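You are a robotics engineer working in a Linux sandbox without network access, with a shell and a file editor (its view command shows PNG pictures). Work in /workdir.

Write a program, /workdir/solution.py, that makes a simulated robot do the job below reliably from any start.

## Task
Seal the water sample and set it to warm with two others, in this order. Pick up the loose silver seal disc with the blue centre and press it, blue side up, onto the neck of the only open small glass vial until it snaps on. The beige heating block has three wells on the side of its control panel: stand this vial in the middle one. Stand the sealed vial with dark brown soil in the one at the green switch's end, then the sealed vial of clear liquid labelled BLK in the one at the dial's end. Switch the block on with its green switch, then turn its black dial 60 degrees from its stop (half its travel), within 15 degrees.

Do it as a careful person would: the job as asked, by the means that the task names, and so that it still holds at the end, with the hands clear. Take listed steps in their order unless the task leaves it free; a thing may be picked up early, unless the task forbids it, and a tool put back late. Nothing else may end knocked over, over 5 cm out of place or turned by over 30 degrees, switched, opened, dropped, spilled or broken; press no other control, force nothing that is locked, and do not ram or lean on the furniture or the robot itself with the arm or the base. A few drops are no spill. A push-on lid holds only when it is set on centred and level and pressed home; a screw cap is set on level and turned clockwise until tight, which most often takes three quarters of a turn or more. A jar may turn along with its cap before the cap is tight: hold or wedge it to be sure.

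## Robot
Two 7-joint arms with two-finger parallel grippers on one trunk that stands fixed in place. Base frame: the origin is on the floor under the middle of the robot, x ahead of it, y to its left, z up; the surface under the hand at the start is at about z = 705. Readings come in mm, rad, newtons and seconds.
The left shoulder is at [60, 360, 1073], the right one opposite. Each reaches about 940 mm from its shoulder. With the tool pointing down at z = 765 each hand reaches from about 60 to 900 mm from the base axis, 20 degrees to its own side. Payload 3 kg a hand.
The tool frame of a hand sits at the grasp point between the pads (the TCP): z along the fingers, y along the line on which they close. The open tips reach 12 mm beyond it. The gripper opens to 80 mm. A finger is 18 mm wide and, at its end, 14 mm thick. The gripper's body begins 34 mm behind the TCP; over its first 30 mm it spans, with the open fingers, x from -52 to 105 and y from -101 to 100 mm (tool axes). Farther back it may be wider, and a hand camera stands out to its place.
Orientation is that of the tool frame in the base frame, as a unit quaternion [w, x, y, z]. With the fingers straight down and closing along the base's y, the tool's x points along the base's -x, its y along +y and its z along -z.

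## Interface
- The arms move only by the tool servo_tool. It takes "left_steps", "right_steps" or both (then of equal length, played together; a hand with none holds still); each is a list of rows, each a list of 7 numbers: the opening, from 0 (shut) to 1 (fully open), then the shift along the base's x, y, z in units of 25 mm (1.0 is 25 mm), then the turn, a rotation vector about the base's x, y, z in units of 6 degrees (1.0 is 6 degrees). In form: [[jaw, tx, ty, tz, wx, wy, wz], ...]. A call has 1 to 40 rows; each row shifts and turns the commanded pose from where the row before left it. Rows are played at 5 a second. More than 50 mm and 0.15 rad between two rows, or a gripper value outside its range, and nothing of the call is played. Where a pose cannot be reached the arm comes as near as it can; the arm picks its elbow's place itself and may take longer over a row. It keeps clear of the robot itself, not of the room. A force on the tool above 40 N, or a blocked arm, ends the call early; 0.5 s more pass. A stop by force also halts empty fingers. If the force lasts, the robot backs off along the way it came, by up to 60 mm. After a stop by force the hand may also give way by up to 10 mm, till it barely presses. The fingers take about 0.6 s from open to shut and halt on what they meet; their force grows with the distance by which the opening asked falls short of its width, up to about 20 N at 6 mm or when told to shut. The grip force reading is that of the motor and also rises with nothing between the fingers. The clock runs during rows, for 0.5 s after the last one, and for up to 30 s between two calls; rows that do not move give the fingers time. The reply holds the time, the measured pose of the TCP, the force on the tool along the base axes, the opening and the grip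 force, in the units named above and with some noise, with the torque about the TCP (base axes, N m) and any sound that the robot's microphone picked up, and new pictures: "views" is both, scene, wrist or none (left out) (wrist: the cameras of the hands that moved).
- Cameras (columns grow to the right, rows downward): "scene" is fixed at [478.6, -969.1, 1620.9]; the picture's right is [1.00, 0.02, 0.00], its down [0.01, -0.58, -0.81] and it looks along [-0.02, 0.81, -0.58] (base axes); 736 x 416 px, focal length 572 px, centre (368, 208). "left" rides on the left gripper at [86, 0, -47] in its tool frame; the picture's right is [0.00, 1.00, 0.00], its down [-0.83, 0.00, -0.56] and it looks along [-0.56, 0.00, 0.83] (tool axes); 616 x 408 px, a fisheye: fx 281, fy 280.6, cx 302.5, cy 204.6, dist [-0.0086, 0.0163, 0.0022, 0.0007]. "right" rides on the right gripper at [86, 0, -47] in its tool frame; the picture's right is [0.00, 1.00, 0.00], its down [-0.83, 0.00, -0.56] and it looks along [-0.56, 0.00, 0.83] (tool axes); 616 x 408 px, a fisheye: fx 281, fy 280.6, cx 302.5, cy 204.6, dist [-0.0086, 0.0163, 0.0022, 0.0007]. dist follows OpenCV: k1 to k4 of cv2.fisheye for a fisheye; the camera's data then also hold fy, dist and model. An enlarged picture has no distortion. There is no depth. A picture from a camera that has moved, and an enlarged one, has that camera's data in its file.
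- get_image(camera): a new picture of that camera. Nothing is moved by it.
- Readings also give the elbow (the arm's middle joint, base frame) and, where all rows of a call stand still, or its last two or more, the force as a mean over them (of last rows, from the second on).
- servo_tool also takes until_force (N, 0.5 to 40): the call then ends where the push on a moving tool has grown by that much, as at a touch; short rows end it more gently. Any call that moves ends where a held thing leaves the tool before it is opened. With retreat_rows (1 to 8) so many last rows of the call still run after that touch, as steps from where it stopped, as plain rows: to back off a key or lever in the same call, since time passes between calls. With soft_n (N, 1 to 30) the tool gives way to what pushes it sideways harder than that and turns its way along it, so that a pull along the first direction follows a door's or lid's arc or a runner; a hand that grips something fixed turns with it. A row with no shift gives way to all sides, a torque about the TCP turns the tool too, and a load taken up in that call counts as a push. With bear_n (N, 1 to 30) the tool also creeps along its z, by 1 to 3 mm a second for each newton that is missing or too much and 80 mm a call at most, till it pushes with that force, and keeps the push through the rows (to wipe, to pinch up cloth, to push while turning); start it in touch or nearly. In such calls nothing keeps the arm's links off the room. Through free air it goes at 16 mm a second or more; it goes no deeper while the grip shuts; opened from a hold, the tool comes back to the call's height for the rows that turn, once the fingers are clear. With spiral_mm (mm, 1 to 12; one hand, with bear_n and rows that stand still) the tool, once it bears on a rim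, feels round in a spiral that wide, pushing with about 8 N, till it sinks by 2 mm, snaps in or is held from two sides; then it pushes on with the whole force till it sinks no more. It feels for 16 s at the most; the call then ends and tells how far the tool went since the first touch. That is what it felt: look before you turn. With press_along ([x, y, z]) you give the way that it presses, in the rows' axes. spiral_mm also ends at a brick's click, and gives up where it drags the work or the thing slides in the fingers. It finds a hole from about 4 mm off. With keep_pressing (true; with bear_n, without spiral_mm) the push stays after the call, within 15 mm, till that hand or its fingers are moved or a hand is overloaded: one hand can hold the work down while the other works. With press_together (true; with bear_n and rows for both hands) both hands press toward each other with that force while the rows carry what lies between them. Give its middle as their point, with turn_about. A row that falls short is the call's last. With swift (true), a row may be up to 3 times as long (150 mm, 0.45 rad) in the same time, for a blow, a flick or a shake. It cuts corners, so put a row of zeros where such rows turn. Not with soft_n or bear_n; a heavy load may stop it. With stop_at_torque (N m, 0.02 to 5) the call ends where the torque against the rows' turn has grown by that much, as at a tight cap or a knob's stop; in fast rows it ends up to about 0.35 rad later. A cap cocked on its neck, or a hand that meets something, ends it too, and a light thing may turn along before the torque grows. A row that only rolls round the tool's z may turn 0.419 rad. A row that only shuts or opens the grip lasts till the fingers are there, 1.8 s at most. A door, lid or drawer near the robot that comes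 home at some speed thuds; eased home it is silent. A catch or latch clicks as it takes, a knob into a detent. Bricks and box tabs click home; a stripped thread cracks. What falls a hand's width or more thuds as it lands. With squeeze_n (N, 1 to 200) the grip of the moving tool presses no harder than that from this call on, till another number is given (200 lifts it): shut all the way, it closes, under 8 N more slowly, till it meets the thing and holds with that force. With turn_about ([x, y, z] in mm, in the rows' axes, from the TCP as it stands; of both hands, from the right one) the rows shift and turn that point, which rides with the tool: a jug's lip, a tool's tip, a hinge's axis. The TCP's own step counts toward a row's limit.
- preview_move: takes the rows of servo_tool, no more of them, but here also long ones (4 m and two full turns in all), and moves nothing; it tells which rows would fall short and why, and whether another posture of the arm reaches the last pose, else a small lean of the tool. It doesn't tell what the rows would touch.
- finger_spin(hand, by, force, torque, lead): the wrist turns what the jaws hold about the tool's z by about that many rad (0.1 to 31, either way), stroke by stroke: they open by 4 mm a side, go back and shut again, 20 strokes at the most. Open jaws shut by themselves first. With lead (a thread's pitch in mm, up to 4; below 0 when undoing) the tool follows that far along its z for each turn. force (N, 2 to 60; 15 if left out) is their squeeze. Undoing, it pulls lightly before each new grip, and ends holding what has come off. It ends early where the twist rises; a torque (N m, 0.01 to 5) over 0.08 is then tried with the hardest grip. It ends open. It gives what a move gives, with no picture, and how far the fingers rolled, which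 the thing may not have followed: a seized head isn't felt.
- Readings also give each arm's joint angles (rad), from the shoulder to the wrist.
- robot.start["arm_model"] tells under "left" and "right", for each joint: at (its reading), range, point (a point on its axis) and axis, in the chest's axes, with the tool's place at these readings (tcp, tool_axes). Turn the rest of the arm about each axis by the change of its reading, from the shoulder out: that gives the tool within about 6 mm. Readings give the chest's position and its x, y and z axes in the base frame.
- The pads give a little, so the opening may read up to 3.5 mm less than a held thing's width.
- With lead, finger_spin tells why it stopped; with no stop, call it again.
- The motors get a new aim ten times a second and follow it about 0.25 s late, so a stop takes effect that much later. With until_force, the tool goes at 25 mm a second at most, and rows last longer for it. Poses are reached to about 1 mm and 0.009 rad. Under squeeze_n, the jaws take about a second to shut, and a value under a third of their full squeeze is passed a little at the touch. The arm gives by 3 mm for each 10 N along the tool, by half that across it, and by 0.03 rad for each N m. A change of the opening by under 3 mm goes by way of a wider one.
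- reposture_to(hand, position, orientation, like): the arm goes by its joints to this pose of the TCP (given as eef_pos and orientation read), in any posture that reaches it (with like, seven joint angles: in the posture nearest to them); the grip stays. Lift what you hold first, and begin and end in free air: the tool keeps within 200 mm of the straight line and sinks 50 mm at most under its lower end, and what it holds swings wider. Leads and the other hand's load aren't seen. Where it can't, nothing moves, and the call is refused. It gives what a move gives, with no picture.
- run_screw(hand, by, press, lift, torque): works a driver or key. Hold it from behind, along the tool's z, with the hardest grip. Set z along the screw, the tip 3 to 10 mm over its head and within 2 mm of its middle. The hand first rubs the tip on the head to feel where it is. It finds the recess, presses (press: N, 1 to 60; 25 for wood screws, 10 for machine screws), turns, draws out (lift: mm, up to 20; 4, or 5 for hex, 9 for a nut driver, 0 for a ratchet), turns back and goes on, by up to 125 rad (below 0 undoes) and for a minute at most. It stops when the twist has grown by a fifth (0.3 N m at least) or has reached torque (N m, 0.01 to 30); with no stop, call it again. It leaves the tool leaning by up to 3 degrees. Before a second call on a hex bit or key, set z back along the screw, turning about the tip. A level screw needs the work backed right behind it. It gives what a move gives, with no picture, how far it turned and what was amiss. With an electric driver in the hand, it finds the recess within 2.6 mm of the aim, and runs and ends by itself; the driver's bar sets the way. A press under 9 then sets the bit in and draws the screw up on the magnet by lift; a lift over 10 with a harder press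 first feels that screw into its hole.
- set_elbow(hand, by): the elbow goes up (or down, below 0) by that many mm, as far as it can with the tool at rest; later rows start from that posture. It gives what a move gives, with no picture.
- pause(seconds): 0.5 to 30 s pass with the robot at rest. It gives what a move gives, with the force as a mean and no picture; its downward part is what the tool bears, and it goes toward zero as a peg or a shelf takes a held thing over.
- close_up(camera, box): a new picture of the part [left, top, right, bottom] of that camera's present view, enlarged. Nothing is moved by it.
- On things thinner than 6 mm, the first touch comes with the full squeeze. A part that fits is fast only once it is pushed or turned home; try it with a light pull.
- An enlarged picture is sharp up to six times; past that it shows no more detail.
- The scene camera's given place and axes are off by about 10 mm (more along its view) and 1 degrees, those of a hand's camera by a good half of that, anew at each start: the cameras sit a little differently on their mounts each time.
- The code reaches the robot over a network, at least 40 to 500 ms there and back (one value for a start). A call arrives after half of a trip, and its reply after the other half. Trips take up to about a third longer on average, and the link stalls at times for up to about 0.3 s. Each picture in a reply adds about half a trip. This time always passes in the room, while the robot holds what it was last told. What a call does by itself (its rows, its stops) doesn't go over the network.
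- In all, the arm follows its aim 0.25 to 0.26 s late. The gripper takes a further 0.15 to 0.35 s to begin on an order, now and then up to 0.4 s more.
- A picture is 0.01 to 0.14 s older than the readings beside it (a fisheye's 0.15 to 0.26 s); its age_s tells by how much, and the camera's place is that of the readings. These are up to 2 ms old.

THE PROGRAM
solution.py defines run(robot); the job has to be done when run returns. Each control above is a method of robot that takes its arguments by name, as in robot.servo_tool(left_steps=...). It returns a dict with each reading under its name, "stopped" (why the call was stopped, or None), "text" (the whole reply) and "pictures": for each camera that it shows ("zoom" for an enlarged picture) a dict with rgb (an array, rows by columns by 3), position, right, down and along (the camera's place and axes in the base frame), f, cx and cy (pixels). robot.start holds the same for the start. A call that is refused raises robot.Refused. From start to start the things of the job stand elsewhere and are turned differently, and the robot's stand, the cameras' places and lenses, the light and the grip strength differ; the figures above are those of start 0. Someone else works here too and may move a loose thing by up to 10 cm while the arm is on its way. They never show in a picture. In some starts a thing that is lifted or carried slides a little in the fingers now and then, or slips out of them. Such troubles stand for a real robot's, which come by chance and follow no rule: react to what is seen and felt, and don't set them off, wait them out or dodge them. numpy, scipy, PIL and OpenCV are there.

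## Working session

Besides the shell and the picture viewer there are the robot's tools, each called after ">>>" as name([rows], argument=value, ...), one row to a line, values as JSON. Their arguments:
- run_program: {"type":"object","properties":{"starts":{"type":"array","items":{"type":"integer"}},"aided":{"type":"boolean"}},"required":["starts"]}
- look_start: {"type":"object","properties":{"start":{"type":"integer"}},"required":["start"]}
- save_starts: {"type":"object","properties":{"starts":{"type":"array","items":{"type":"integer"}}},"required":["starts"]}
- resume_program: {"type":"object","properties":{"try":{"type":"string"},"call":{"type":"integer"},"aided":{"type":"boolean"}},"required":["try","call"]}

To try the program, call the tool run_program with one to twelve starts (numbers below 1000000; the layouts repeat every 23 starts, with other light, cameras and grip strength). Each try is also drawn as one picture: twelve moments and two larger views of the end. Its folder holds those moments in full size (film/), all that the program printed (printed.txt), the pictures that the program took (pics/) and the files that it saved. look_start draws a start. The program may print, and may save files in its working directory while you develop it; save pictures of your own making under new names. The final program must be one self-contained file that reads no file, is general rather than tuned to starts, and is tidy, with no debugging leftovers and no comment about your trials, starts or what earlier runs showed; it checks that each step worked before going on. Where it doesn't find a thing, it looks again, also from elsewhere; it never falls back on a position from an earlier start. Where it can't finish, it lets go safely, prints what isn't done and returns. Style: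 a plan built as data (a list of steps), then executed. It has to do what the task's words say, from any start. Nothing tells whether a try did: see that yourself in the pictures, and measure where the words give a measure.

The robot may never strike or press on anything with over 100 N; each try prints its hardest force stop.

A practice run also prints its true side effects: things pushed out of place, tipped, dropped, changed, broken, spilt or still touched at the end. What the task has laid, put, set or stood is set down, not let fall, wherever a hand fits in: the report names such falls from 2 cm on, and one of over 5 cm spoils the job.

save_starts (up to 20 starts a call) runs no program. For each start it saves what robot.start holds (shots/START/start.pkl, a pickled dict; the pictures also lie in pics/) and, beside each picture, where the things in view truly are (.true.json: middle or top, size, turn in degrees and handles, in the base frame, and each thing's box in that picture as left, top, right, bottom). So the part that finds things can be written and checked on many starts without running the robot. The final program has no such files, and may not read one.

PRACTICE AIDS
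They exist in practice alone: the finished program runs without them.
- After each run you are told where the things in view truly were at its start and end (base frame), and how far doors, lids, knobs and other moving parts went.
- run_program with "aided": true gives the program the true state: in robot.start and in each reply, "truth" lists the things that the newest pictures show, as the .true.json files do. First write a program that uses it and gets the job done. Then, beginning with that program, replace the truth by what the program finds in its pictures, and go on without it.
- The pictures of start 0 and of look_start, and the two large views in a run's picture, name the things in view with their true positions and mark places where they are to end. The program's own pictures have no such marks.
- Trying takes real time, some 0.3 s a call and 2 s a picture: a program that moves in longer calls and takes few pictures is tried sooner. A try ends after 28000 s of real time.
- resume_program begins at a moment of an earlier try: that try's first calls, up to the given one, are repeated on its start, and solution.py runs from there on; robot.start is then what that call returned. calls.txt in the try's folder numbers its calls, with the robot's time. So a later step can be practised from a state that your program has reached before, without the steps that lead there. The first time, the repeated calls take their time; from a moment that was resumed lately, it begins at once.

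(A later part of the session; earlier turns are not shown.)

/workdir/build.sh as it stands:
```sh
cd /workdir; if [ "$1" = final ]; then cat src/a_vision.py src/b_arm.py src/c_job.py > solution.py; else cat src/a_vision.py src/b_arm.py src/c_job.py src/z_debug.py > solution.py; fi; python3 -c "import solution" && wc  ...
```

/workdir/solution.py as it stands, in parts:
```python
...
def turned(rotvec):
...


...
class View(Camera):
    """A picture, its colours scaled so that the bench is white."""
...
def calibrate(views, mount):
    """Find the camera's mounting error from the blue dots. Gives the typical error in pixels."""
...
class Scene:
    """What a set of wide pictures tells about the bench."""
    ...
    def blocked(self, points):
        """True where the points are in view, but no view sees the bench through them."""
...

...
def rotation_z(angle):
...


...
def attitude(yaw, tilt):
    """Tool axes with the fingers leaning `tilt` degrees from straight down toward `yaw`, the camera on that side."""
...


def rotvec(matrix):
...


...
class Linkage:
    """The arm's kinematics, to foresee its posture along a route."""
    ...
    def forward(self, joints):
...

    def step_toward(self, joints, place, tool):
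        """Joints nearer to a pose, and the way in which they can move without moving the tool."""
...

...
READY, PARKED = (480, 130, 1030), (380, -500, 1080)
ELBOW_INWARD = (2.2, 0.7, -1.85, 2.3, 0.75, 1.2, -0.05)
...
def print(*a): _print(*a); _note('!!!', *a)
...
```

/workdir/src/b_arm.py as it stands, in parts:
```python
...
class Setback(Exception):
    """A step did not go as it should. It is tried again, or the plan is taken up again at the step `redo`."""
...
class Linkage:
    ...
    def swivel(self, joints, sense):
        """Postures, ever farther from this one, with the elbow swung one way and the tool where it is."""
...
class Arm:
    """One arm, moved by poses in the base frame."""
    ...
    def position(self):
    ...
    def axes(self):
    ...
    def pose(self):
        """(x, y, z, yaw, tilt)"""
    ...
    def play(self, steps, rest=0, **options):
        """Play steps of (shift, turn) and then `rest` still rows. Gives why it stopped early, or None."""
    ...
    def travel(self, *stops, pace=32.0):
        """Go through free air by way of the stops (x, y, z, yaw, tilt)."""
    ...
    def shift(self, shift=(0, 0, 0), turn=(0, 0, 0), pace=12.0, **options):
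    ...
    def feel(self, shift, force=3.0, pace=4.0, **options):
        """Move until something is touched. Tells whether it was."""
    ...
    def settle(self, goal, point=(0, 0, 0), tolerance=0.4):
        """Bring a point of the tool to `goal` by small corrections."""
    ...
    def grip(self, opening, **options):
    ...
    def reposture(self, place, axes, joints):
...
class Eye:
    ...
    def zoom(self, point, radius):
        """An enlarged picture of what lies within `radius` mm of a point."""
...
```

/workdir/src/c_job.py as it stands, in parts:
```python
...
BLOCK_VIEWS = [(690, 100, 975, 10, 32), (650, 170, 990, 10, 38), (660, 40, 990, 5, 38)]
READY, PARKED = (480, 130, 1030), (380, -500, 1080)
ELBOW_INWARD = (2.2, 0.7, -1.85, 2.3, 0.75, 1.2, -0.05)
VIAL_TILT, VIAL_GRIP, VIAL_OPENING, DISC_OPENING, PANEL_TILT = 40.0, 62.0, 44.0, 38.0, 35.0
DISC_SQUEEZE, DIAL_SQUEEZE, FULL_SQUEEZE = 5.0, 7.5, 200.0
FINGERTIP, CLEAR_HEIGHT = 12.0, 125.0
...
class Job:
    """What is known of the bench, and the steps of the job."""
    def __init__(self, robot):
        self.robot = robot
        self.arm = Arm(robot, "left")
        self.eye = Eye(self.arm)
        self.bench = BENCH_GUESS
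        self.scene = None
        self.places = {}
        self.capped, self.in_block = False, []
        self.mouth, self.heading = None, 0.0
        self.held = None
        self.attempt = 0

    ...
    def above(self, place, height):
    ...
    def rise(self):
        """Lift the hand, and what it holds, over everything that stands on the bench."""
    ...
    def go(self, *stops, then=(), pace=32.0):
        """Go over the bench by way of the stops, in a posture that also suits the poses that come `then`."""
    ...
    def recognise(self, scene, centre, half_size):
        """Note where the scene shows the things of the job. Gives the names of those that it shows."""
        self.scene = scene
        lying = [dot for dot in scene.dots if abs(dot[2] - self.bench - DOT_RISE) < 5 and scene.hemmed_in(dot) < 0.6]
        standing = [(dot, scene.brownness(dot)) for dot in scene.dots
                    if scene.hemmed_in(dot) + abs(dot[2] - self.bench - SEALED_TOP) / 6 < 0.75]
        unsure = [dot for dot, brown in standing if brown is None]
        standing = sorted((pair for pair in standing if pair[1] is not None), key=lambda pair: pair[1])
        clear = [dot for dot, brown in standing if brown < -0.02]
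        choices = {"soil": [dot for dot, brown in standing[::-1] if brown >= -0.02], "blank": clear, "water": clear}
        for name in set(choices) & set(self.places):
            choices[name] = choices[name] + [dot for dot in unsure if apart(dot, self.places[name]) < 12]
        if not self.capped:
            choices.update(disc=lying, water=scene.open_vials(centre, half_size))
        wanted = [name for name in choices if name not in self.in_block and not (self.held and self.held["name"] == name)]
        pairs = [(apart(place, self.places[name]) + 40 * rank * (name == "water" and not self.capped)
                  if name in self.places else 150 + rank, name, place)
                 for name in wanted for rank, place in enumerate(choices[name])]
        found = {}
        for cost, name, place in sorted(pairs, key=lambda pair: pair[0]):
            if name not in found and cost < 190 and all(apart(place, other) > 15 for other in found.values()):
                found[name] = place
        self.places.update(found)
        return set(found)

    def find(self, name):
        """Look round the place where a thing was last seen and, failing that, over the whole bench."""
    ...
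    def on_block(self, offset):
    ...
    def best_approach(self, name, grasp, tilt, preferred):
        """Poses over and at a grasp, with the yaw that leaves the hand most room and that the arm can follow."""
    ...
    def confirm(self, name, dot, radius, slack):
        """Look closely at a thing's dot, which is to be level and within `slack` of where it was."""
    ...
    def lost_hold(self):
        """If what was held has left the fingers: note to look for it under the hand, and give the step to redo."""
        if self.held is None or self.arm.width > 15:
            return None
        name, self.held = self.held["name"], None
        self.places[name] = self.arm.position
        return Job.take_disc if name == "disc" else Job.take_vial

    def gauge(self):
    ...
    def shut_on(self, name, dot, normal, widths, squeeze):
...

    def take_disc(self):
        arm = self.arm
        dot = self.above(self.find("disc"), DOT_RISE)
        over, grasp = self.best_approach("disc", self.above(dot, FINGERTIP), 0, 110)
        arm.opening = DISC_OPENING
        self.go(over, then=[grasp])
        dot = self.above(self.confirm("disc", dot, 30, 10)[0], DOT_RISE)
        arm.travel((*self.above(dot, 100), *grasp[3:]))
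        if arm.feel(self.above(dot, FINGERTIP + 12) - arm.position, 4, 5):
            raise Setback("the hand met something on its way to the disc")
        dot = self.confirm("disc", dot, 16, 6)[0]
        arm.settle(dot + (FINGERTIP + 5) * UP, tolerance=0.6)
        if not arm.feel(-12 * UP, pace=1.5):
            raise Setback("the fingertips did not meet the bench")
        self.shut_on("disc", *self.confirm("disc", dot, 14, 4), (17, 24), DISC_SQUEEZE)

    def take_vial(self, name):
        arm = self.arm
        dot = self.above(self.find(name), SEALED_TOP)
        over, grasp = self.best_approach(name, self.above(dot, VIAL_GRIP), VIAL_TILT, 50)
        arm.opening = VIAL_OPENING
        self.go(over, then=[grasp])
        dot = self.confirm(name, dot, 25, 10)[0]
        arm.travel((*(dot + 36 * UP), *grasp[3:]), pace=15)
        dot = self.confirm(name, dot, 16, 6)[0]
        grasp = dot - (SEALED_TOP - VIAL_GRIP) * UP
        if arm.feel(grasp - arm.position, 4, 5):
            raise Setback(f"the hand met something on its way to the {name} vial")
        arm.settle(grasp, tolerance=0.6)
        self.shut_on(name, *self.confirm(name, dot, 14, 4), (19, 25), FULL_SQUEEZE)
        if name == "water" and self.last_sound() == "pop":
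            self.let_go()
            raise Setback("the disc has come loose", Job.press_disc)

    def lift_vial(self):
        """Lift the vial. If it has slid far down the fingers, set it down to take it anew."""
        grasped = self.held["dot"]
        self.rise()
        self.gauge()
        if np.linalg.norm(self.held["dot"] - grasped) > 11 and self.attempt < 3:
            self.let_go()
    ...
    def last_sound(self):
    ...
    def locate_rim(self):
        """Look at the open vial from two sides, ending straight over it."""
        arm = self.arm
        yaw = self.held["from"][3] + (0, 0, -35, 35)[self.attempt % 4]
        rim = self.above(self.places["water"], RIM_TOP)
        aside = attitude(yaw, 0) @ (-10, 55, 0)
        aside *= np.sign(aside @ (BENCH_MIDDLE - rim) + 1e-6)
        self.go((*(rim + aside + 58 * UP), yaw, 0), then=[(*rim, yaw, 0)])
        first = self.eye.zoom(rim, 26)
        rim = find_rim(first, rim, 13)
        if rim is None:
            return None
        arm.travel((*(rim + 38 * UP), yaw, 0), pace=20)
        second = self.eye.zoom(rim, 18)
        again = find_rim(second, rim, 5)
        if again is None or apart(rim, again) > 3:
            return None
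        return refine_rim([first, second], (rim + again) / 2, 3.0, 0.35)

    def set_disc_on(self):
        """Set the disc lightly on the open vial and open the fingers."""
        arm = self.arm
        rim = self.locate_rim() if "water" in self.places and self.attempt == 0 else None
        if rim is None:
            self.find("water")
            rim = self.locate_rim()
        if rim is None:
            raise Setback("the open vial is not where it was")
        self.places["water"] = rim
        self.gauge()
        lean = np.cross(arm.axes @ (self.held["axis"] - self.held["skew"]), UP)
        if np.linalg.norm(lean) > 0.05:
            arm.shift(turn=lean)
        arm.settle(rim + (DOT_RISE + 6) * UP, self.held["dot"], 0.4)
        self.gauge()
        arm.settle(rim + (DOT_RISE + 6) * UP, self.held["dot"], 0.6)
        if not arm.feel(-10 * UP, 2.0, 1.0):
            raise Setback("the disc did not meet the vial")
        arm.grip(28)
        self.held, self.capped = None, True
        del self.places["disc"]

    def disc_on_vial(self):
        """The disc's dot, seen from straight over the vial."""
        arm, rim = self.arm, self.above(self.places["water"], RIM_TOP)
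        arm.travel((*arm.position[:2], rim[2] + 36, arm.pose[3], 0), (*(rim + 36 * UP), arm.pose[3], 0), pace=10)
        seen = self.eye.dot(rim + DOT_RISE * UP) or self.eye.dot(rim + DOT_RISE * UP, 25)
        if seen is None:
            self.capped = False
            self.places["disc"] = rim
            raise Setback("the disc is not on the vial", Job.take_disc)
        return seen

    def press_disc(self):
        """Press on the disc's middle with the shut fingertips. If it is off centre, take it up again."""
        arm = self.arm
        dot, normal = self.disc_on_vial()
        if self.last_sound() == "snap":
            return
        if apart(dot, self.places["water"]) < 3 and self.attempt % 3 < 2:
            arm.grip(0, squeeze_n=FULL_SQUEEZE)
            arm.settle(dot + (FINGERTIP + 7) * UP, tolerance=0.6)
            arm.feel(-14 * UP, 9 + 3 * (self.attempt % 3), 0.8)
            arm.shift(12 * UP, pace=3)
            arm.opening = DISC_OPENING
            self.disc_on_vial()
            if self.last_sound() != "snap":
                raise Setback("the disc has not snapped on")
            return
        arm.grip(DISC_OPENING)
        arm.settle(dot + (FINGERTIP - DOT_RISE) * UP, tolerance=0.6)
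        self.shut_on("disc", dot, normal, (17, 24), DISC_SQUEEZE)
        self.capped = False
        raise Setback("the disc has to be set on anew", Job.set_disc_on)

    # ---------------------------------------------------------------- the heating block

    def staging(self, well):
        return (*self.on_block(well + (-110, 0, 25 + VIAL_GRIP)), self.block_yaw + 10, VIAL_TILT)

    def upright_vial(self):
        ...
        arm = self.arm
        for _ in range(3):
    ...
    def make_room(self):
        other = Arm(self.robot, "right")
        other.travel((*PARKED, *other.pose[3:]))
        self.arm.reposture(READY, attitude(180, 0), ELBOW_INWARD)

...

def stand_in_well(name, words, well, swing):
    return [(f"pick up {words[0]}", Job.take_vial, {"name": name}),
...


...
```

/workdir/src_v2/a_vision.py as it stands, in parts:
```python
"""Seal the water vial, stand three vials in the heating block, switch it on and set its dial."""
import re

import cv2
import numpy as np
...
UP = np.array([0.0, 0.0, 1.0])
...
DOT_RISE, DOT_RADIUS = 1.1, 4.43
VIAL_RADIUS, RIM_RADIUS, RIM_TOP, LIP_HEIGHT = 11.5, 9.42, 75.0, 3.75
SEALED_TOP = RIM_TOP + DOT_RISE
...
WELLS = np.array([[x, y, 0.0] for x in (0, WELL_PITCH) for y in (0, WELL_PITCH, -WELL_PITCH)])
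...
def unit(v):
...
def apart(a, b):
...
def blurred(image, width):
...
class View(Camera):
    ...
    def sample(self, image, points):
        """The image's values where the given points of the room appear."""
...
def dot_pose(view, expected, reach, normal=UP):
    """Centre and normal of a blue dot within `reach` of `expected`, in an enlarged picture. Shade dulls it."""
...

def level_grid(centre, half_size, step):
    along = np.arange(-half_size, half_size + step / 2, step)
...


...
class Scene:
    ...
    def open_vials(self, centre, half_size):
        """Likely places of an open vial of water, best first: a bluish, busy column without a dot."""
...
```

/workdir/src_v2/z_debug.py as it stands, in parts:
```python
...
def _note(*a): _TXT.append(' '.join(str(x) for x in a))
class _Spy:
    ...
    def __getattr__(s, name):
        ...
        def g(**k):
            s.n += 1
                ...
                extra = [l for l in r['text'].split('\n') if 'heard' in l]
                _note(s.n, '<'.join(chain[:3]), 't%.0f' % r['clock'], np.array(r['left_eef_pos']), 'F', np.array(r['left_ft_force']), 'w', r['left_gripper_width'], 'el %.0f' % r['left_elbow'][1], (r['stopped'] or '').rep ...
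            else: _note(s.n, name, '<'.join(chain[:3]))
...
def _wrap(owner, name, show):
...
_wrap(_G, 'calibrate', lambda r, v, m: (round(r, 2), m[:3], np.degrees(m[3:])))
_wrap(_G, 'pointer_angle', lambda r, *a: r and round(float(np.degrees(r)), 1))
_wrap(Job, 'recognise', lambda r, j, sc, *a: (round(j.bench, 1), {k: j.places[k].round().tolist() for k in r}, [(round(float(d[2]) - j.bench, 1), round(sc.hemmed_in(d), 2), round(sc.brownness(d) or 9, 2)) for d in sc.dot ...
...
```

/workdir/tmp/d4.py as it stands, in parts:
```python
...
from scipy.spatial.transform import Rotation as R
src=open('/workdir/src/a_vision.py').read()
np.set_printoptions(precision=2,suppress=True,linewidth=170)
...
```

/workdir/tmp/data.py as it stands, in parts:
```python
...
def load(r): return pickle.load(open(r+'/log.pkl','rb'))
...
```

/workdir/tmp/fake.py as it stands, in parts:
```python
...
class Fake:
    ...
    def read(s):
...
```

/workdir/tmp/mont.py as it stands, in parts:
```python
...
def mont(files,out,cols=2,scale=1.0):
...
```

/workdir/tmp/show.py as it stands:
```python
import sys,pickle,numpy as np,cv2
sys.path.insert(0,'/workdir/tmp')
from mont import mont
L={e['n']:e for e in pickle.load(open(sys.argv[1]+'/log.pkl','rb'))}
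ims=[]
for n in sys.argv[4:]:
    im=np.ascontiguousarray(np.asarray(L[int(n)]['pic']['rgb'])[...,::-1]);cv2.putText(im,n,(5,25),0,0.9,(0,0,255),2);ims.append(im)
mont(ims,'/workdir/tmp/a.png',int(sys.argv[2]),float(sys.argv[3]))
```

View /workdir/tmp/a.png

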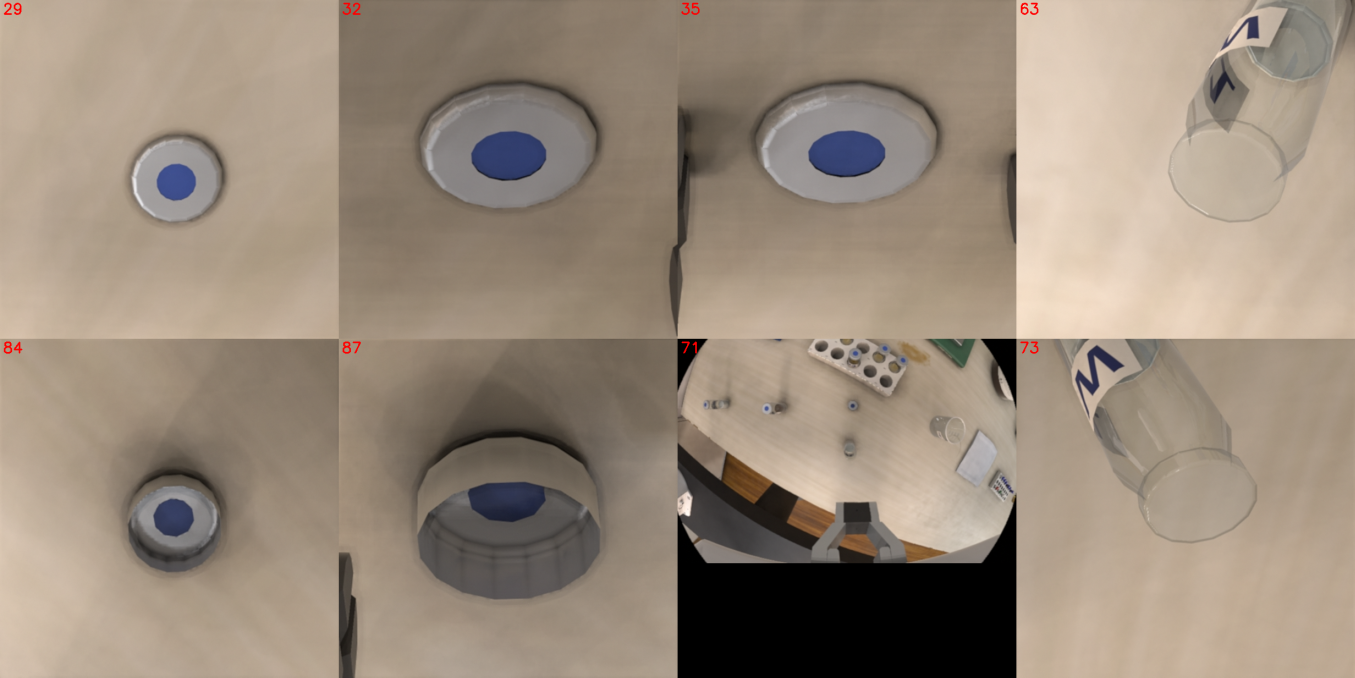

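```bash
cd /workdir; cat > tmp/h1.py <<'E'
import sys,pickle,numpy as np
sys.path.insert(0,'/workdir')
from solution import *
np.set_printoptions(precision=2,suppress=True,linewidth=170)
s=pickle.load(open('shots/0/start.pkl','rb'))
L,R=Linkage(s,'left'),Linkage(s,'right')
print(L.range.T);print(R.range.T)
def solve(K,j,place,tool,n=60):
    j=np.array(j,float)
    for i in range(n):
        j2=K.step_toward(j,place,tool)[0];d=j2-j;j=j+d*min(1,0.25/max(np.abs(d).max(),1e-9))
    return j
def info(K,j,place):
    tcp,_,pts,ax=K.forward(j)
    return f'err {np.linalg.norm(tcp-place):.0f} room {np.minimum(j-K.range[:,0],K.range[:,1]-j).min():.2f} j {j} el {pts[3].round()} wr {pts[5].round()}'
jl=solve(L,ELBOW_INWARD,np.array(READY,float),attitude(180,0));print(info(L,jl,READY))
jr=solve(R,s['right_joint angles'],np.array(PARKED,float),attitude(180,0));print(info(R,jr,PARKED))
def follow(K,j,a,b):
    (p0,t0),(p1,t1)=a,b;r=rotvec(t1@t0.T)
    for f in np.linspace(0,1,40): j=solve(K,j,p0+f*(p1-p0),turned(r*f)@t0,2)
    return j
for P in ([450,0,1000],[500,-50,1050],[450,-100,1100]):
  P=np.array(P,float)
  for tilt in (90,60,45):
    for roll in (0,90,180,270):
        A=attitude(-90,tilt)@rotation_z(np.radians(roll))
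        y0=[-90,180,90,0][roll//90]
        j0=jl
        for y in np.linspace(180,y0,20): j0=solve(L,j0,np.array(READY,float),attitude(y,0),3)
        j=follow(L,j0,(np.array(READY,float),attitude(y0,0)),(P,A))
        if P[1]==0 or roll==180:print('L',P,tilt,roll,info(L,j,P))
  for tilt in (90,120):
    for roll in (90,270):
        A=attitude(90,tilt)@rotation_z(np.radians(roll))
        y0={90:0,270:180}[roll]
        j0=jr
        for y in np.linspace(180,y0,20): j0=solve(R,j0,np.array(PARKED,float),attitude(y,0),3)
        j=follow(R,j0,(np.array(PARKED,float),attitude(y0,0)),(P,A))
        print('R',P,tilt,roll,info(R,j,P))
E
OMP_NUM_THREADS=1 python3 tmp/h1.py
```

```text
[[-2.86 -1.73 -2.86  0.1  -2.86 -0.58 -3.65]
 [ 2.86  1.73  2.86  3.04  2.86  3.12  2.08]]
[[-2.86 -1.73 -2.86  0.1  -2.86 -0.58 -3.65]
 [ 2.86  1.73  2.86  3.04  2.86  3.12  2.08]]
err 0 room 0.66 j [ 2.21  0.71 -1.84  2.31  0.75  1.18 -0.06] el [  11.  160. 1327.] wr [ 392.  125. 1237.]
err 0 room 0.39 j [-0.08 -0.66 -0.3   2.64 -0.2   1.15 -0.24] el [ -74. -373. 1371.] wr [ 295. -479. 1287.]
L [ 450.    0. 1000.] 90 0 err 0 room -2.18 j [ 3.12 -0.15 -2.71  2.5   1.91  1.32 -5.83] el [ 182.  327. 1374.] wr [ 412.  207. 1079.]
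L [ 450.    0. 1000.] 90 90 err 0 room 0.41 j [ 2.45 -0.32 -2.02  2.49  1.82  1.14 -1.17] el [ 209.  387. 1362.] wr [ 416.  207. 1081.]
L [ 450.    0. 1000.] 90 180 err 0 room 0.11 j [ 2.75 -0.2  -2.33  2.49  1.87  1.25 -2.71] el [ 192.  350. 1372.] wr [ 413.  207. 1080.]
L [ 450.    0. 1000.] 90 270 err 0 room -0.62 j [ 2.96 -0.17 -2.54  2.5   1.9   1.3  -4.27] el [ 186.  336. 1374.] wr [ 412.  207. 1079.]
L [ 450.    0. 1000.] 60 0 err 0 room -1.78 j [ 3.17  0.03 -2.6   2.46  1.62  0.83 -5.43] el [ 118.  316. 1391.] wr [ 384.  150. 1154.]
L [ 450.    0. 1000.] 60 90 err 0 room 0.50 j [ 2.36  0.13 -1.81  2.46  1.67  0.93 -0.71] el [ 100.  287. 1389.] wr [ 383.  151. 1153.]
L [ 450.    0. 1000.] 60 180 err 0 room 0.10 j [ 2.77  0.05 -2.2   2.46  1.63  0.85 -2.29] el [ 115.  310. 1391.] wr [ 384.  150. 1154.]
L [ 450.    0. 1000.] 60 270 err 0 room -0.21 j [ 3.    0.04 -2.43  2.46  1.63  0.84 -3.86] el [ 117.  314. 1391.] wr [ 384.  150. 1154.]
L [ 450.    0. 1000.] 45 0 err 0 room -1.46 j [ 3.17  0.06 -2.52  2.44  1.3   0.66 -5.11] el [ 106.  311. 1393.] wr [ 369.  122. 1170.]
L [ 450.    0. 1000.] 45 90 err 0 room 0.51 j [ 2.35  0.31 -1.76  2.42  1.48  0.9  -0.44] el [  60.  244. 1378.] wr [ 371.  120. 1173.]
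L [ 450.    0. 1000.] 45 180 err 0 room 0.12 j [ 2.74  0.1  -2.1   2.43  1.34  0.7  -1.98] el [  97.  298. 1392.] wr [ 369.  122. 1171.]
L [ 450.    0. 1000.] 45 270 err 0 room -0.13 j [ 2.99  0.07 -2.34  2.44  1.32  0.67 -3.54] el [ 103.  307. 1393.] wr [ 369.  122. 1171.]
R [ 450.    0. 1000.] 90 90 err 0 room 0.06 j [-0.1   0.16  0.52  2.5   1.9   1.31  2.02] el [ 184. -332. 1374.] wr [ 412. -207. 1079.]
R [ 450.    0. 1000.] 90 270 err 0 room 0.53 j [ 0.88  0.15 -0.47  2.51  1.97  1.43 -1.08] el [ 166. -291. 1374.] wr [ 409. -207. 1078.]
R [ 450.    0. 1000.] 120 90 err 0 room 0.31 j [-0.1   0.51  0.44  2.41  1.92  1.81  1.77] el [ 282. -346. 1312.] wr [ 433. -222.  971.]
R [ 450.    0. 1000.] 120 270 err 0 room 0.59 j [ 0.83  0.5  -0.45  2.45  2.22  2.15 -1.21] el [ 233. -224. 1314.] wr [ 419. -220.  968.]
L [ 500.  -50. 1050.] 90 180 err 0 room 0.14 j [ 2.73 -0.28 -2.2   2.28  1.85  1.09 -2.58] el [ 211.  354. 1363.] wr [ 453.  157. 1125.]
L [ 500.  -50. 1050.] 60 180 err 0 room 0.18 j [ 2.68 -0.12 -2.04  2.24  1.43  0.7  -2.09] el [ 160.  328. 1382.] wr [ 423.  108. 1191.]
L [ 500.  -50. 1050.] 45 180 err 0 room 0.26 j [ 2.61 -0.12 -1.91  2.22  0.99  0.58 -1.68] el [ 157.  327. 1383.] wr [ 413.   89. 1203.]
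R [ 500.  -50. 1050.] 90 90 err 0 room -0.11 j [-0.2   0.09  0.46  2.42  1.76  1.38  2.19] el [ 167. -344. 1381.] wr [ 449. -257. 1122.]
R [ 500.  -50. 1050.] 90 270 err 0 room 0.61 j [ 0.74  0.09 -0.49  2.43  1.8   1.45 -0.94] el [ 161. -320. 1381.] wr [ 448. -257. 1121.]
R [ 500.  -50. 1050.] 120 90 err 0 room 0.13 j [-0.19  0.4   0.41  2.37  1.88  1.84  1.95] el [ 256. -363. 1335.] wr [ 468. -270. 1017.]
R [ 500.  -50. 1050.] 120 270 err 0 room 0.64 j [ 0.71  0.41 -0.49  2.4   2.12  2.12 -1.08] el [ 231. -263. 1334.] wr [ 459. -268. 1014.]
L [ 450. -100. 1100.] 90 180 err 0 room -0.01 j [ 2.87 -0.06 -2.22  2.33  2.05  1.1  -2.5 ] el [ 142.  314. 1386.] wr [ 397.  107. 1170.]
L [ 450. -100. 1100.] 60 180 err 0 room 0.04 j [ 2.82  0.08 -2.08  2.24  1.54  0.74 -1.95] el [  95.  296. 1391.] wr [ 368.   63. 1232.]
L [ 450. -100. 1100.] 45 180 err 0 room 0.14 j [ 2.72  0.1  -1.96  2.2   1.13  0.69 -1.58] el [  90.  289. 1391.] wr [ 362.   46. 1247.]
R [ 450. -100. 1100.] 90 90 err 0 room -0.22 j [-0.2  -0.21  0.34  2.61  1.72  1.53  2.3 ] el [  76. -335. 1398.] wr [ 392. -307. 1166.]
R [ 450. -100. 1100.] 90 270 err 0 room 0.43 j [ 0.78 -0.24 -0.6   2.61  1.63  1.34 -0.86] el [  87. -398. 1396.] wr [ 393. -307. 1167.]
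R [ 450. -100. 1100.] 120 90 err 0 room 0.04 j [-0.18  0.11  0.29  2.6   1.89  1.97  2.04] el [ 177. -356. 1378.] wr [ 411. -319. 1065.]
R [ 450. -100. 1100.] 120 270 err 0 room 0.43 j [ 0.88  0.15 -0.76  2.61  1.97  2.08 -1.07] el [ 171. -315. 1377.] wr [ 407. -318. 1063.]
```

```bash
cd /workdir; cat > tmp/h2.py <<'E'
exec(open('tmp/h1.py').read().split('for P in')[0])
P=np.array([470,-30,1000.])
A=attitude(-90,90)@rotation_z(np.radians(90));print(A.round(1))
j=solve(L,[2.45,-0.32,-2.02,2.49,1.82,1.14,-1.17],P,A)
for s_ in (1,-1):
    for q in L.swivel(j,s_)[:4]: print(s_,info(L,solve(L,q,P,A,4),P))
B=attitude(90,90);print(B.round(1))
j=solve(R,[0.4,0.15,0,2.5,1.9,1.35,0.47],P,B);print(info(R,j,P))
for s_ in (1,-1):
    for q in R.swivel(j,s_)[:3]: print(s_,info(R,solve(R,q,P,B,4),P))
E
OMP_NUM_THREADS=1 python3 tmp/h2.py | tail -22
```

```text
[[-2.86 -1.73 -2.86  0.1  -2.86 -0.58 -3.65]
 [ 2.86  1.73  2.86  3.04  2.86  3.12  2.08]]
err 0 room 0.66 j [ 2.21  0.71 -1.84  2.31  0.75  1.18 -0.06] el [  11.  160. 1327.] wr [ 392.  125. 1237.]
err 0 room 0.39 j [-0.08 -0.66 -0.3   2.64 -0.2   1.15 -0.24] el [ -74. -373. 1371.] wr [ 295. -479. 1287.]
[[-1. -0.  0.]
 [-0.  0. -1.]
 [ 0. -1. -0.]]
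1 err 0 room 0.17 j [ 2.69 -0.34 -2.2   2.39  1.86  1.12 -1.15] el [ 226.  366. 1355.] wr [ 434.  177. 1080.]
-1 err 0 room 0.42 j [ 2.45 -0.54 -1.93  2.37  1.76  0.92 -1.2 ] el [ 254.  421. 1329.] wr [ 438.  177. 1082.]
-1 err 0 room 0.49 j [ 2.37 -0.68 -1.83  2.37  1.69  0.79 -1.22] el [ 271.  453. 1305.] wr [ 440.  177. 1083.]
-1 err 0 room 0.54 j [ 2.32 -0.84 -1.76  2.36  1.62  0.65 -1.23] el [ 287.  484. 1273.] wr [ 441.  177. 1083.]
-1 err 0 room 0.57 j [ 2.29 -1.   -1.7   2.36  1.54  0.51 -1.23] el [ 300.  511. 1235.] wr [ 441.  177. 1083.]
[[ 0.  1.  0.]
 [ 0. -0.  1.]
 [ 1.  0. -0.]]
err 0 room 0.56 j [ 0.36  0.15 -0.04  2.48  1.86  1.42  0.49] el [ 182. -317. 1373.] wr [ 429. -237. 1078.]
1 err 0 room 0.56 j [0.19 0.15 0.13 2.48 1.84 1.4  0.48] el [ 185. -325. 1373.] wr [ 429. -237. 1078.]
1 err 0 room 0.56 j [0.02 0.16 0.3  2.48 1.83 1.38 0.48] el [ 188. -333. 1372.] wr [ 430. -237. 1078.]
1 err 0 room 0.56 j [-0.14  0.17  0.47  2.48  1.82  1.35  0.47] el [ 191. -341. 1372.] wr [ 430. -237. 1078.]
-1 err 0 room 0.56 j [ 0.53  0.16 -0.21  2.48  1.87  1.44  0.49] el [ 180. -310. 1373.] wr [ 428. -237. 1077.]
-1 err 0 room 0.55 j [ 0.69  0.16 -0.37  2.48  1.88  1.47  0.5 ] el [ 177. -302. 1372.] wr [ 428. -237. 1077.]
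-1 err 0 room 0.55 j [ 0.86  0.18 -0.54  2.48  1.9   1.49  0.51] el [ 174. -293. 1372.] wr [ 427. -237. 1077.]
```

```bash
cd /workdir; rm -rf src_v2b; cp -r src src_v2b; python3 - <<'E'
import re
p='src/c_job.py';s=open(p).read()
def rep(a,b,n=1):
    global s
    assert s.count(a)==n,(a,s.count(a));s=s.replace(a,b)
rep('''READY, PARKED = (480, 130, 1030), (380, -500, 1080)
ELBOW_INWARD = (2.2, 0.7, -1.85, 2.3, 0.75, 1.2, -0.05)
''','''READY, ASIDE, PARKED, HANDOVER = (480, 130, 1030), (430, 270, 1080), (380, -500, 1080), (450, 0, 1000)
# Postures, as joint angles: of the left arm at work and giving, of the right arm at work and taking.
ELBOW_INWARD, GIVING = (2.2, 0.7, -1.85, 2.3, 0.75, 1.2, -0.05), (2.35, 0.15, -1.8, 2.45, 1.65, 0.95, -0.7)
ELBOW_UP, TAKING = (0.3, 0.1, 0.1, 2.2, 0.0, 1.1, -0.5), (0.35, 0.5, 0.0, 2.4, 2.05, 1.95, 0.3)
''')
rep('''        self.arm = Arm(robot, "left")
''','''        self.arm, self.other = Arm(robot, "left"), Arm(robot, "right")
''')
rep('''        if not self.capped:
            choices.update(disc=lying, water=scene.open_vials(centre, half_size))
''','''        if not self.capped:
            on_vial = [dot for dot in scene.dots if "water" in self.places and apart(dot, self.places["water"]) < 12]
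            choices.update(disc=lying + on_vial, water=scene.open_vials(centre, half_size))
''')
rep('''        """If what was held has left the fingers: note to look for it under the hand, and give the step to redo."""
        if self.held is None or self.arm.width > 15:
            return None
        name, self.held = self.held["name"], None
        self.places[name] = self.arm.position
        return Job.take_disc if name == "disc" else Job.take_vial
''','''        """If what was held has left the fingers: note to look for it under the hand, and give the step to go on at."""
        if self.held is None:
            return None
        self.arm.play([], rest=3)
        if self.arm.width > 15:
            return None
        name, self.held = self.held["name"], None
        self.places[name] = self.arm.position
        if name == "disc":
            return Job.take_disc
        if min(apart(self.arm.position, self.on_block(well)) for well in WELLS) > 25:
            return Job.take_vial
        self.in_block.append(name)
        return Job.check_well
''')
a=s.index('    def take_disc(self):');b=s.index('    def take_vial(self, name):')
s=s[:a]+'''    def take_disc(self):
        """Take the disc by its edge, from the bench or from the open vial."""
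        arm, dot = self.arm, self.find("disc")
        on_vial = dot[2] > self.bench + 50
        height = SEALED_TOP if on_vial else DOT_RISE
        reach = (FINGERTIP - DOT_RISE) * UP
        dot = self.above(dot, height)
        over, grasp = self.best_approach("disc", dot + reach, 0, 110)
        arm.opening = DISC_OPENING
        self.go(over, then=[grasp])
        dot = self.above(self.confirm("disc", dot, 30, 10)[0], height)
        arm.travel((*self.above(dot, 100 + 20 * on_vial), *grasp[3:]))
        if arm.feel(dot + reach + 12 * UP - arm.position, 4, 5):
            raise Setback("the hand met something on its way to the disc")
        upturned = half_hidden(self.eye.zoom(dot, 16), dot)
        dot = dot if upturned else self.confirm("disc", dot, 16, 6)[0]
        arm.settle(dot + reach + (0 if on_vial else 6) * UP, tolerance=0.6)
        if not on_vial and not arm.feel(-12 * UP, pace=1.5):
            raise Setback("the fingertips did not meet the bench")
        seen = (dot, -UP) if upturned else self.confirm("disc", dot, 14, 4)
        self.shut_on("disc", *seen, (17, 24), DISC_SQUEEZE)

    def right_disc(self):
        """If the disc is held blue side down, pass it to the other hand, which lays it back the right way up."""
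        arm, other, origin = self.arm, self.other, self.held["from"]
        if self.held["axis"][2] < 0:
            return
        self.rise()
        other.grip(DISC_OPENING)
        arm.reposture(HANDOVER, attitude(-90, 60) @ rotation_z(np.pi / 2), GIVING)
        disc, along = arm.position + arm.axes @ (self.held["dot"] * (1, 0, 1)), arm.axes[:, 2]
        other.reposture(disc + 70 * along, attitude(90, 120), TAKING)
        other.settle(disc + 22 * along, tolerance=0.6)
        other.feel(-15 * along, pace=2.0)
        other.grip(0, squeeze_n=DISC_SQUEEZE)
        arm.grip(DISC_OPENING)
        self.held = None
        arm.shift(-70 * along)
        arm.reposture(ASIDE, attitude(180, 0), ELBOW_INWARD)
        try:
            other.reposture(self.above(origin, 220), attitude(origin[3], 0), ELBOW_UP)
            other.travel((*self.above(origin, 120), *origin[3:]))
            other.feel(origin[:3] + 12 * UP - other.position, 4, 5)
            other.feel(-18 * UP, 2.0, 1.5)
            other.grip(DISC_OPENING)
        finally:
            other.shift((PARKED[2] - 100 - other.position[2]) * UP, pace=20)
            self.make_room()
        raise Setback("it lay blue side down and has been turned over", Job.take_disc)

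'''+s[b:]
rep('''        rim = self.locate_rim() if "water" in self.places and self.attempt == 0 else None
''','''        rim = self.locate_rim() if "water" in self.places else None
''')
rep('''        if rim is None:
            return None
        arm.travel((*(rim + 38 * UP), yaw, 0), pace=20)
''','''        if rim is None:
            return None
        self.places["water"] = rim
        arm.travel((*(rim + 38 * UP), yaw, 0), pace=20)
''')
a=s.index('    def disc_on_vial(self):');b=s.index('    # ---------------------------------------------------------------- the heating block')
s=s[:a]+'''    def press_disc(self):
        """Press on the disc's middle with the shut fingertips, until it is heard to snap on."""
        if self.last_sound() == "snap":
            return
        arm, rim = self.arm, self.above(self.places["water"], RIM_TOP)
        arm.travel((*arm.position[:2], rim[2] + 36, arm.pose[3], 0), (*(rim + 36 * UP), arm.pose[3], 0), pace=10)
        seen = self.eye.dot(rim + DOT_RISE * UP) or self.eye.dot(rim + DOT_RISE * UP, 25)
        if seen is None or apart(seen[0], rim) > 3 or self.attempt % 3 == 2:
            self.capped = False
            self.places["disc"] = rim
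            raise Setback("the disc does not sit right on the vial", Job.take_disc)
        arm.grip(0, squeeze_n=FULL_SQUEEZE)
        arm.settle(seen[0] + (FINGERTIP + 7) * UP, tolerance=0.6)
        arm.feel(-14 * UP, 9 + 3 * (self.attempt % 3), 0.8)
        arm.shift(12 * UP, pace=3)
        arm.opening = DISC_OPENING
        if self.last_sound() != "snap":
            raise Setback("the disc has not snapped on")

'''+s[b:]
rep('''        other = Arm(self.robot, "right")
        other.travel((*PARKED, *other.pose[3:]))
''','''        self.other.travel((*PARKED, *self.other.pose[3:]))
''')
a=s.index('def stand_in_well(')
s=s[:a]+'''Step = namedtuple("Step", "words action thing details", defaults=(None, ()))


def stand_in_well(name, vial, place, well, swing):
    return [Step(f"pick up {vial}", Job.take_vial, name, (name,)),
            Step(f"lift {vial}", Job.lift_vial, name),
            Step(f"stand {vial} in {place}", Job.stand_vial, name, (well, swing)),
            Step(f"check {place}", Job.check_well, name, (well,))]


PLAN = [
    Step("move the arms to their places", Job.make_room),
    Step("find the disc and the vials", Job.survey),
    Step("find the heating block", Job.find_block),
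    Step("pick up the disc", Job.take_disc),
    Step("hold the disc blue side up", Job.right_disc),
    Step("set the disc on the open vial", Job.set_disc_on),
    Step("press the disc until it snaps on", Job.press_disc),
    *stand_in_well("water", "the water vial", "the middle well", WELLS[0], 0),
    *stand_in_well("soil", "the soil vial", "the well at the switch's end", WELLS[1], -10),
    *stand_in_well("blank", "the BLK vial", "the well at the dial's end", WELLS[2], 12),
    Step("switch the block on", Job.switch_on),
    Step("turn the dial by 60 degrees", Job.set_dial),
    Step("take the hand clear", Job.withdraw),
]
ATTEMPTS = 7


def run(robot):
    job, index, setbacks = Job(robot), 0, [0] * len(PLAN)
    while index < len(PLAN) and max(setbacks) < ATTEMPTS:
        step, job.attempt = PLAN[index], setbacks[index]
        try:
            step.action(job, *step.details)
            index += 1
        except (Setback, robot.Refused) as trouble:
            print(f"{step.words}: {trouble}")
            setbacks[index] += 1
            redo = job.lost_hold() or getattr(trouble, "redo", None) or step.action
            index = next(i for i, other in enumerate(PLAN) if other.action is redo and other.thing in (step.thing, None))
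    if index < len(PLAN):
        for action in (job.let_go, job.withdraw):
            try:
                action()
            except (Setback, robot.Refused) as trouble:
                print(trouble)
        print("Not done: " + "; ".join(step.words for step in PLAN[index:]))
'''
open(p,'w').write(s)
p='src/a_vision.py';s=open(p).read()
rep('import re\n','import re\nfrom collections import namedtuple\n')
rep('''def level_grid(''','''def half_hidden(view, dot):
    """Whether only the far side of a dot shows in a slanted picture, as behind the skirt of an upturned disc."""
    toward = unit((view.position - dot) * (1, 1, 0))
    blueness = blurred(view.rgb[..., 2] - view.rgb[..., :2].mean(2), 2.0) / (blurred(view.grey, 2.0) + 0.08)
    blue = view.sample(blueness, dot + np.outer(np.arange(-8, 8, 0.1), toward))
    length = 0.1 * np.sum(blue > blue.max() / 2)
    return blue.max() > 0.13 and 0.4 * DOT_RADIUS < length < 1.6 * DOT_RADIUS and dot_pose(view, dot, 16) is None


def level_grid(''')
open(p,'w').write(s)
p='src/z_debug.py';s=open(p).read()
rep('''                _note(s.n, '<'.join(chain[:3]), 't%.0f' % r['clock'], np.array(r['left_eef_pos']), 'F', np.array(r['left_ft_force']), 'w', r['left_gripper_width'], 'el %.0f' % r['left_elbow'][1],''',
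'''                H = 'right' if 'right_steps' in k or k.get('hand') == 'right' else 'left'
                _note(s.n, 'R:' * (H == 'right') + '<'.join(chain[:3]), 't%.0f' % r['clock'], np.array(r[H + '_eef_pos']), 'F', np.array(r[H + '_ft_force']), 'w', r[H + '_gripper_width'], 'el %.0f' % r[H + '_elbow'][1],''')
rep('''_wrap(_G, 'pointer_angle\'''','''_wrap(_G, 'half_hidden', lambda r, *a: r)
_wrap(_G, 'pointer_angle\'''')
open(p,'w').write(s)
E
cat > src/x1.py <<'E'

def run(robot, _run=run):
    import pickle
    st=robot.start
    s0=pickle.load(open('/workdir/shots/0/start.pkl','rb'))
    if 'arm_model' not in st: st['arm_model']=s0['arm_model']
    st['pictures']=robot.get_image(camera='left')['pictures']
    arm=Arm(robot,'left');arm.shift(200*UP,pace=25)
    st.update({k:v for k,v in arm.reply.items() if k!='pictures'})
    del PLAN[7:]
    _run(robot)
E
cat > xb.sh <<'E'
cd /workdir; cat src/a_vision.py src/b_arm.py src/c_job.py src/z_debug.py src/${1:-x1}.py > solution.py; python3 -c "import solution"
E
sh xb.sh; grep -n "86\|85" runs/029_start52/calls.txt | head -5
```

```text
43:43 86.7 s servo_tool
44:44 86.9 s get_image
85:85 158.0 s servo_tool
86:86 161.8 s servo_tool
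98:98 185.7 s servo_tool
```

>>> resume_program(try="029_start52", call=86)

```text
start 52: the program ran to its end; ended at 459 s after 150 calls; force stops 0; side effects: none; picture: runs/030_start52/film.png
truly, at the start (base frame, mm): uncrimped water vial middle [480.0, -120.0, 742.0], turned -90.0 degrees; middle front block well top [881.0, 60.0, 791.0], turned -90.0 degrees; uncrimped soil vial middle [480.0, 50.0, 742.0], turned -90.0 degrees; left front block well top [881.0, 102.0, 791.0], turned -90.0 degrees; blank headspace vial middle [420.0, 209.0, 743.0], turned -142.0 degrees; right front block well top [881.0, 18.0, 791.0], turned -90.0 degrees; heating block switch middle [794.0, 132.0, 747.0], turned to -7.0 degrees (shut -7.0, open 7.0); block temperature dial middle [792.0, 0.0, 752.0], turned to 0.0 degrees (shut 0.0, open 120.0); headspace vial middle [668.0, -112.0, 747.0], turned -107.0 degrees; crimper lever middle [911.0, -228.0, 1029.0], turned to -0.0 degrees (shut 0.0, open 60.0); headspace vial middle [668.0, -76.0, 747.0], turned -94.0 degrees; yellow tube cap middle [634.0, 224.0, 803.0], turned -84.0 degrees; crimped oil vial middle [632.0, -40.0, 747.0], turned -104.0 degrees; solvent beaker middle [630.0, -280.0, 741.0], turned -90.0 degrees; crimper jaw middle [860.0, -200.0, 838.0], slid to -0.0 (shut 0.0, open 27.0); crimp cap middle [480.0, 50.0, 782.0], turned -90.0 degrees
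truly, at the end (base frame, mm): uncrimped water vial middle [480.0, -120.0, 742.0], turned -90.0 degrees; middle front block well top [881.0, 60.0, 791.0], turned -90.0 degrees; uncrimped soil vial middle [480.0, 50.0, 742.0], turned -90.0 degrees; left front block well top [881.0, 102.0, 791.0], turned -90.0 degrees; blank headspace vial middle [420.0, 209.0, 743.0], turned -142.0 degrees; right front block well top [881.0, 18.0, 791.0], turned -90.0 degrees; heating block switch middle [794.0, 132.0, 747.0], turned to -7.0 degrees (shut -7.0, open 7.0); block temperature dial middle [792.0, 0.0, 752.0], turned to 0.0 degrees (shut 0.0, open 120.0); crimp cap middle [480.0, 50.0, 782.0], turned -90.0 degrees; yellow tube cap middle [634.0, 224.0, 803.0], turned -84.0 degrees; orange-capped sample tube middle [634.0, 192.0, 759.0], turned -100.0 degrees; yellow-capped sample tube middle [634.0, 224.0, 757.0], turned -84.0 degrees; empty tube middle [666.0, 192.0, 759.0], turned -96.0 degrees; green-capped sample tube middle [634.0, 256.0, 759.0], turned -71.0 degrees; empty tube middle [666.0, 224.0, 759.0], turned -76.0 degrees; blue-capped sample tube middle [634.0, 288.0, 759.0], turned -108.0 degrees
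truly, parts that move: heating block switch turns from -7 (shut) to 7 (open) degrees: -7 at the start, -7 to -7 on the way, -7 at the end; block temperature dial turns from 0 (shut) to 120 (open) degrees: 0 at the start, 0 to 0 on the way, 0 at the end; crimper lever turns from 0 (shut) to 60 (open) degrees: -0 at the start, -0 to -0 on the way, -0 at the end; crimper jaw slides from 0 (shut) to 27 (open) mm: -0 at the start, -0 to -0 on the way, -0 at the end
find the disc and the vials: not found: disc
find the disc and the vials: not found: disc
pick up the disc: the disc is not to be seen
pick up the disc: the disc is not to be seen
pick up the disc: the disc is not to be seen
pick up the disc: the disc is not to be seen
pick up the disc: the disc is not to be seen
pick up the disc: the disc is not to be seen
pick up the disc: the disc is not to be seen
Not done: pick up the disc; hold the disc blue side up; set the disc on the open vial; press the disc until it snaps on
```

```bash
cd /workdir; grep -v "close_up\|settle\|prepare\|swivel" runs/030_start52/trace.txt | cut -c1-260 | head -22; python3 tmp/show.py runs/030_start52 3 0.72 $(grep get_image runs/030_start52/trace.txt | head -6 | cut -d' ' -f1)
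```

```text
1 R:travel<make_room t163 [ 380.2 -499.9 1080. ] F [0.8 0.3 0.5] w 80.2 el -374 
2 reposture<make_room t166 [ 479.8  130.1 1030.4] F [-0.3 -0.8  0. ] w 38.4 el 158 
3 travel<go<views_from t168 [471.1 190.1 990.2] F [ 0.7 -0.1  0.4] w 38.4 el 180 
4 get_image look<views_from<survey
5 travel<go<views_from t172 [ 489.1 -100.7  989.2] F [-0.4 -0.1 -0.3] w 38.4 el 110 
6 get_image look<views_from<survey
7 travel<go<views_from t175 [ 440.7 -149.   900.6] F [-0.3  0.2 -1. ] w 38.4 el 90 
8 get_image look<views_from<survey
11 travel<go<views_from t181 [420.  -89.8 960.1] F [ 0.7  0.5 -0.1] w 38.4 el 52 
12 get_image look<views_from<survey
13 travel<go<views_from t184 [438.7 130.3 940. ] F [-0.5 -1.3 -0.3] w 38.4 el 114 
14 get_image look<views_from<survey
15 travel<go<views_from t187 [371.3  39.7 989.3] F [ 0.3 -0.6  0.7] w 38.4 el 179 
16 get_image look<views_from<survey
    = calibrate (0.1, array([-7.2, -1.2, -5.9]), array([0.1, 0.3, 0.1]))
    = recognise (705.7, {'water': [476.0, -118.0, 706.0], 'blank': [419.0, 209.0, 782.0], 'soil': [479.0, 50.0, 782.0]}, [(76.0, 0.0, 0.11), (80.2, 0.54, -0.02), (79.5, 0.85, 0.12), (80.3, 0.92, 0.09), (80.4, 0.81, 0.1), (76.2, 0.0, -0.06), (79.7, 0.92, 0.12)]
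!!! find the disc and the vials: not found: disc
17 travel<go<views_from t197 [ 434.9  219.5 1010.9] F [-0.1  0.1 -0.6] w 38.4 el 65 
18 get_image look<views_from<survey
19 travel<go<views_from t201 [ 454.1  -70.2 1009.1] F [-0.5  0.7  0.2] w 38.4 el 56 
20 get_image look<views_from<survey
21 travel<go<views_from t204 [ 406.2 -120.5  920.4] F [-0.5  0.6 -0.7] w 38.4 el 57 
```

View /workdir/tmp/a.png

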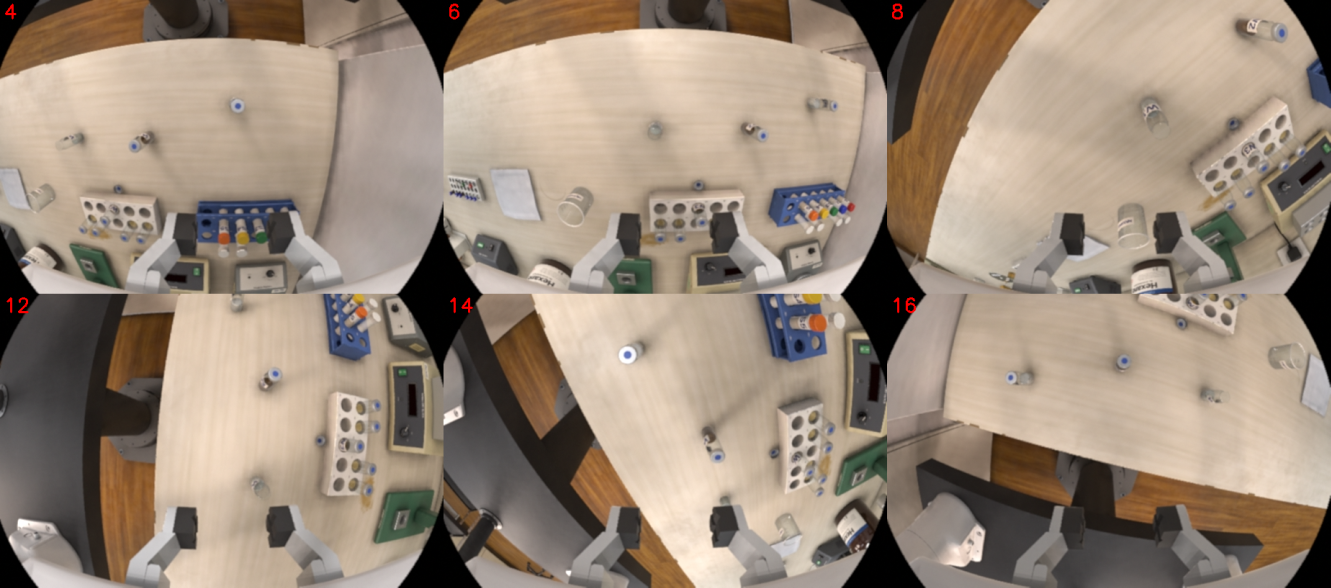

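```bash
cd /workdir; sh build.sh >/dev/null; cat > tmp/n1.py <<'E'
import sys,pickle,numpy as np,cv2
sys.path.insert(0,'/workdir');sys.path.insert(0,'/workdir/tmp')
from solution import *
from mont import mont
def pics(run,who='survey'):
    L=pickle.load(open(run+'/log.pkl','rb'))
    return [e['pic'] for e in L if e['call']=='get_image' and who in e['chain']]
if __name__=='__main__':
    mount=np.zeros(6)
    A=[View(p,mount) for p in pics('runs/029_start52')[:6]];calibrate(A,mount)
    allB=pics('runs/030_start52');ims=[]
    first=Scene(A,705.7)
    grid=level_grid([530,40,705.7+5],330,2.0)
    a=first.blocked(grid)
    for k in (0,6,12):
        now=Scene([View(p,mount) for p in allB[k:k+6]],705.7);b=now.blocked(grid)
        ims.append(np.dstack([a*255,a*0+(a&b)*255,b*255]).astype(np.uint8)[::-1,::-1].copy())
    mont(ims,'tmp/a.png',3,1.3)
E
python3 tmp/n1.py
```

```text
(no output)
```

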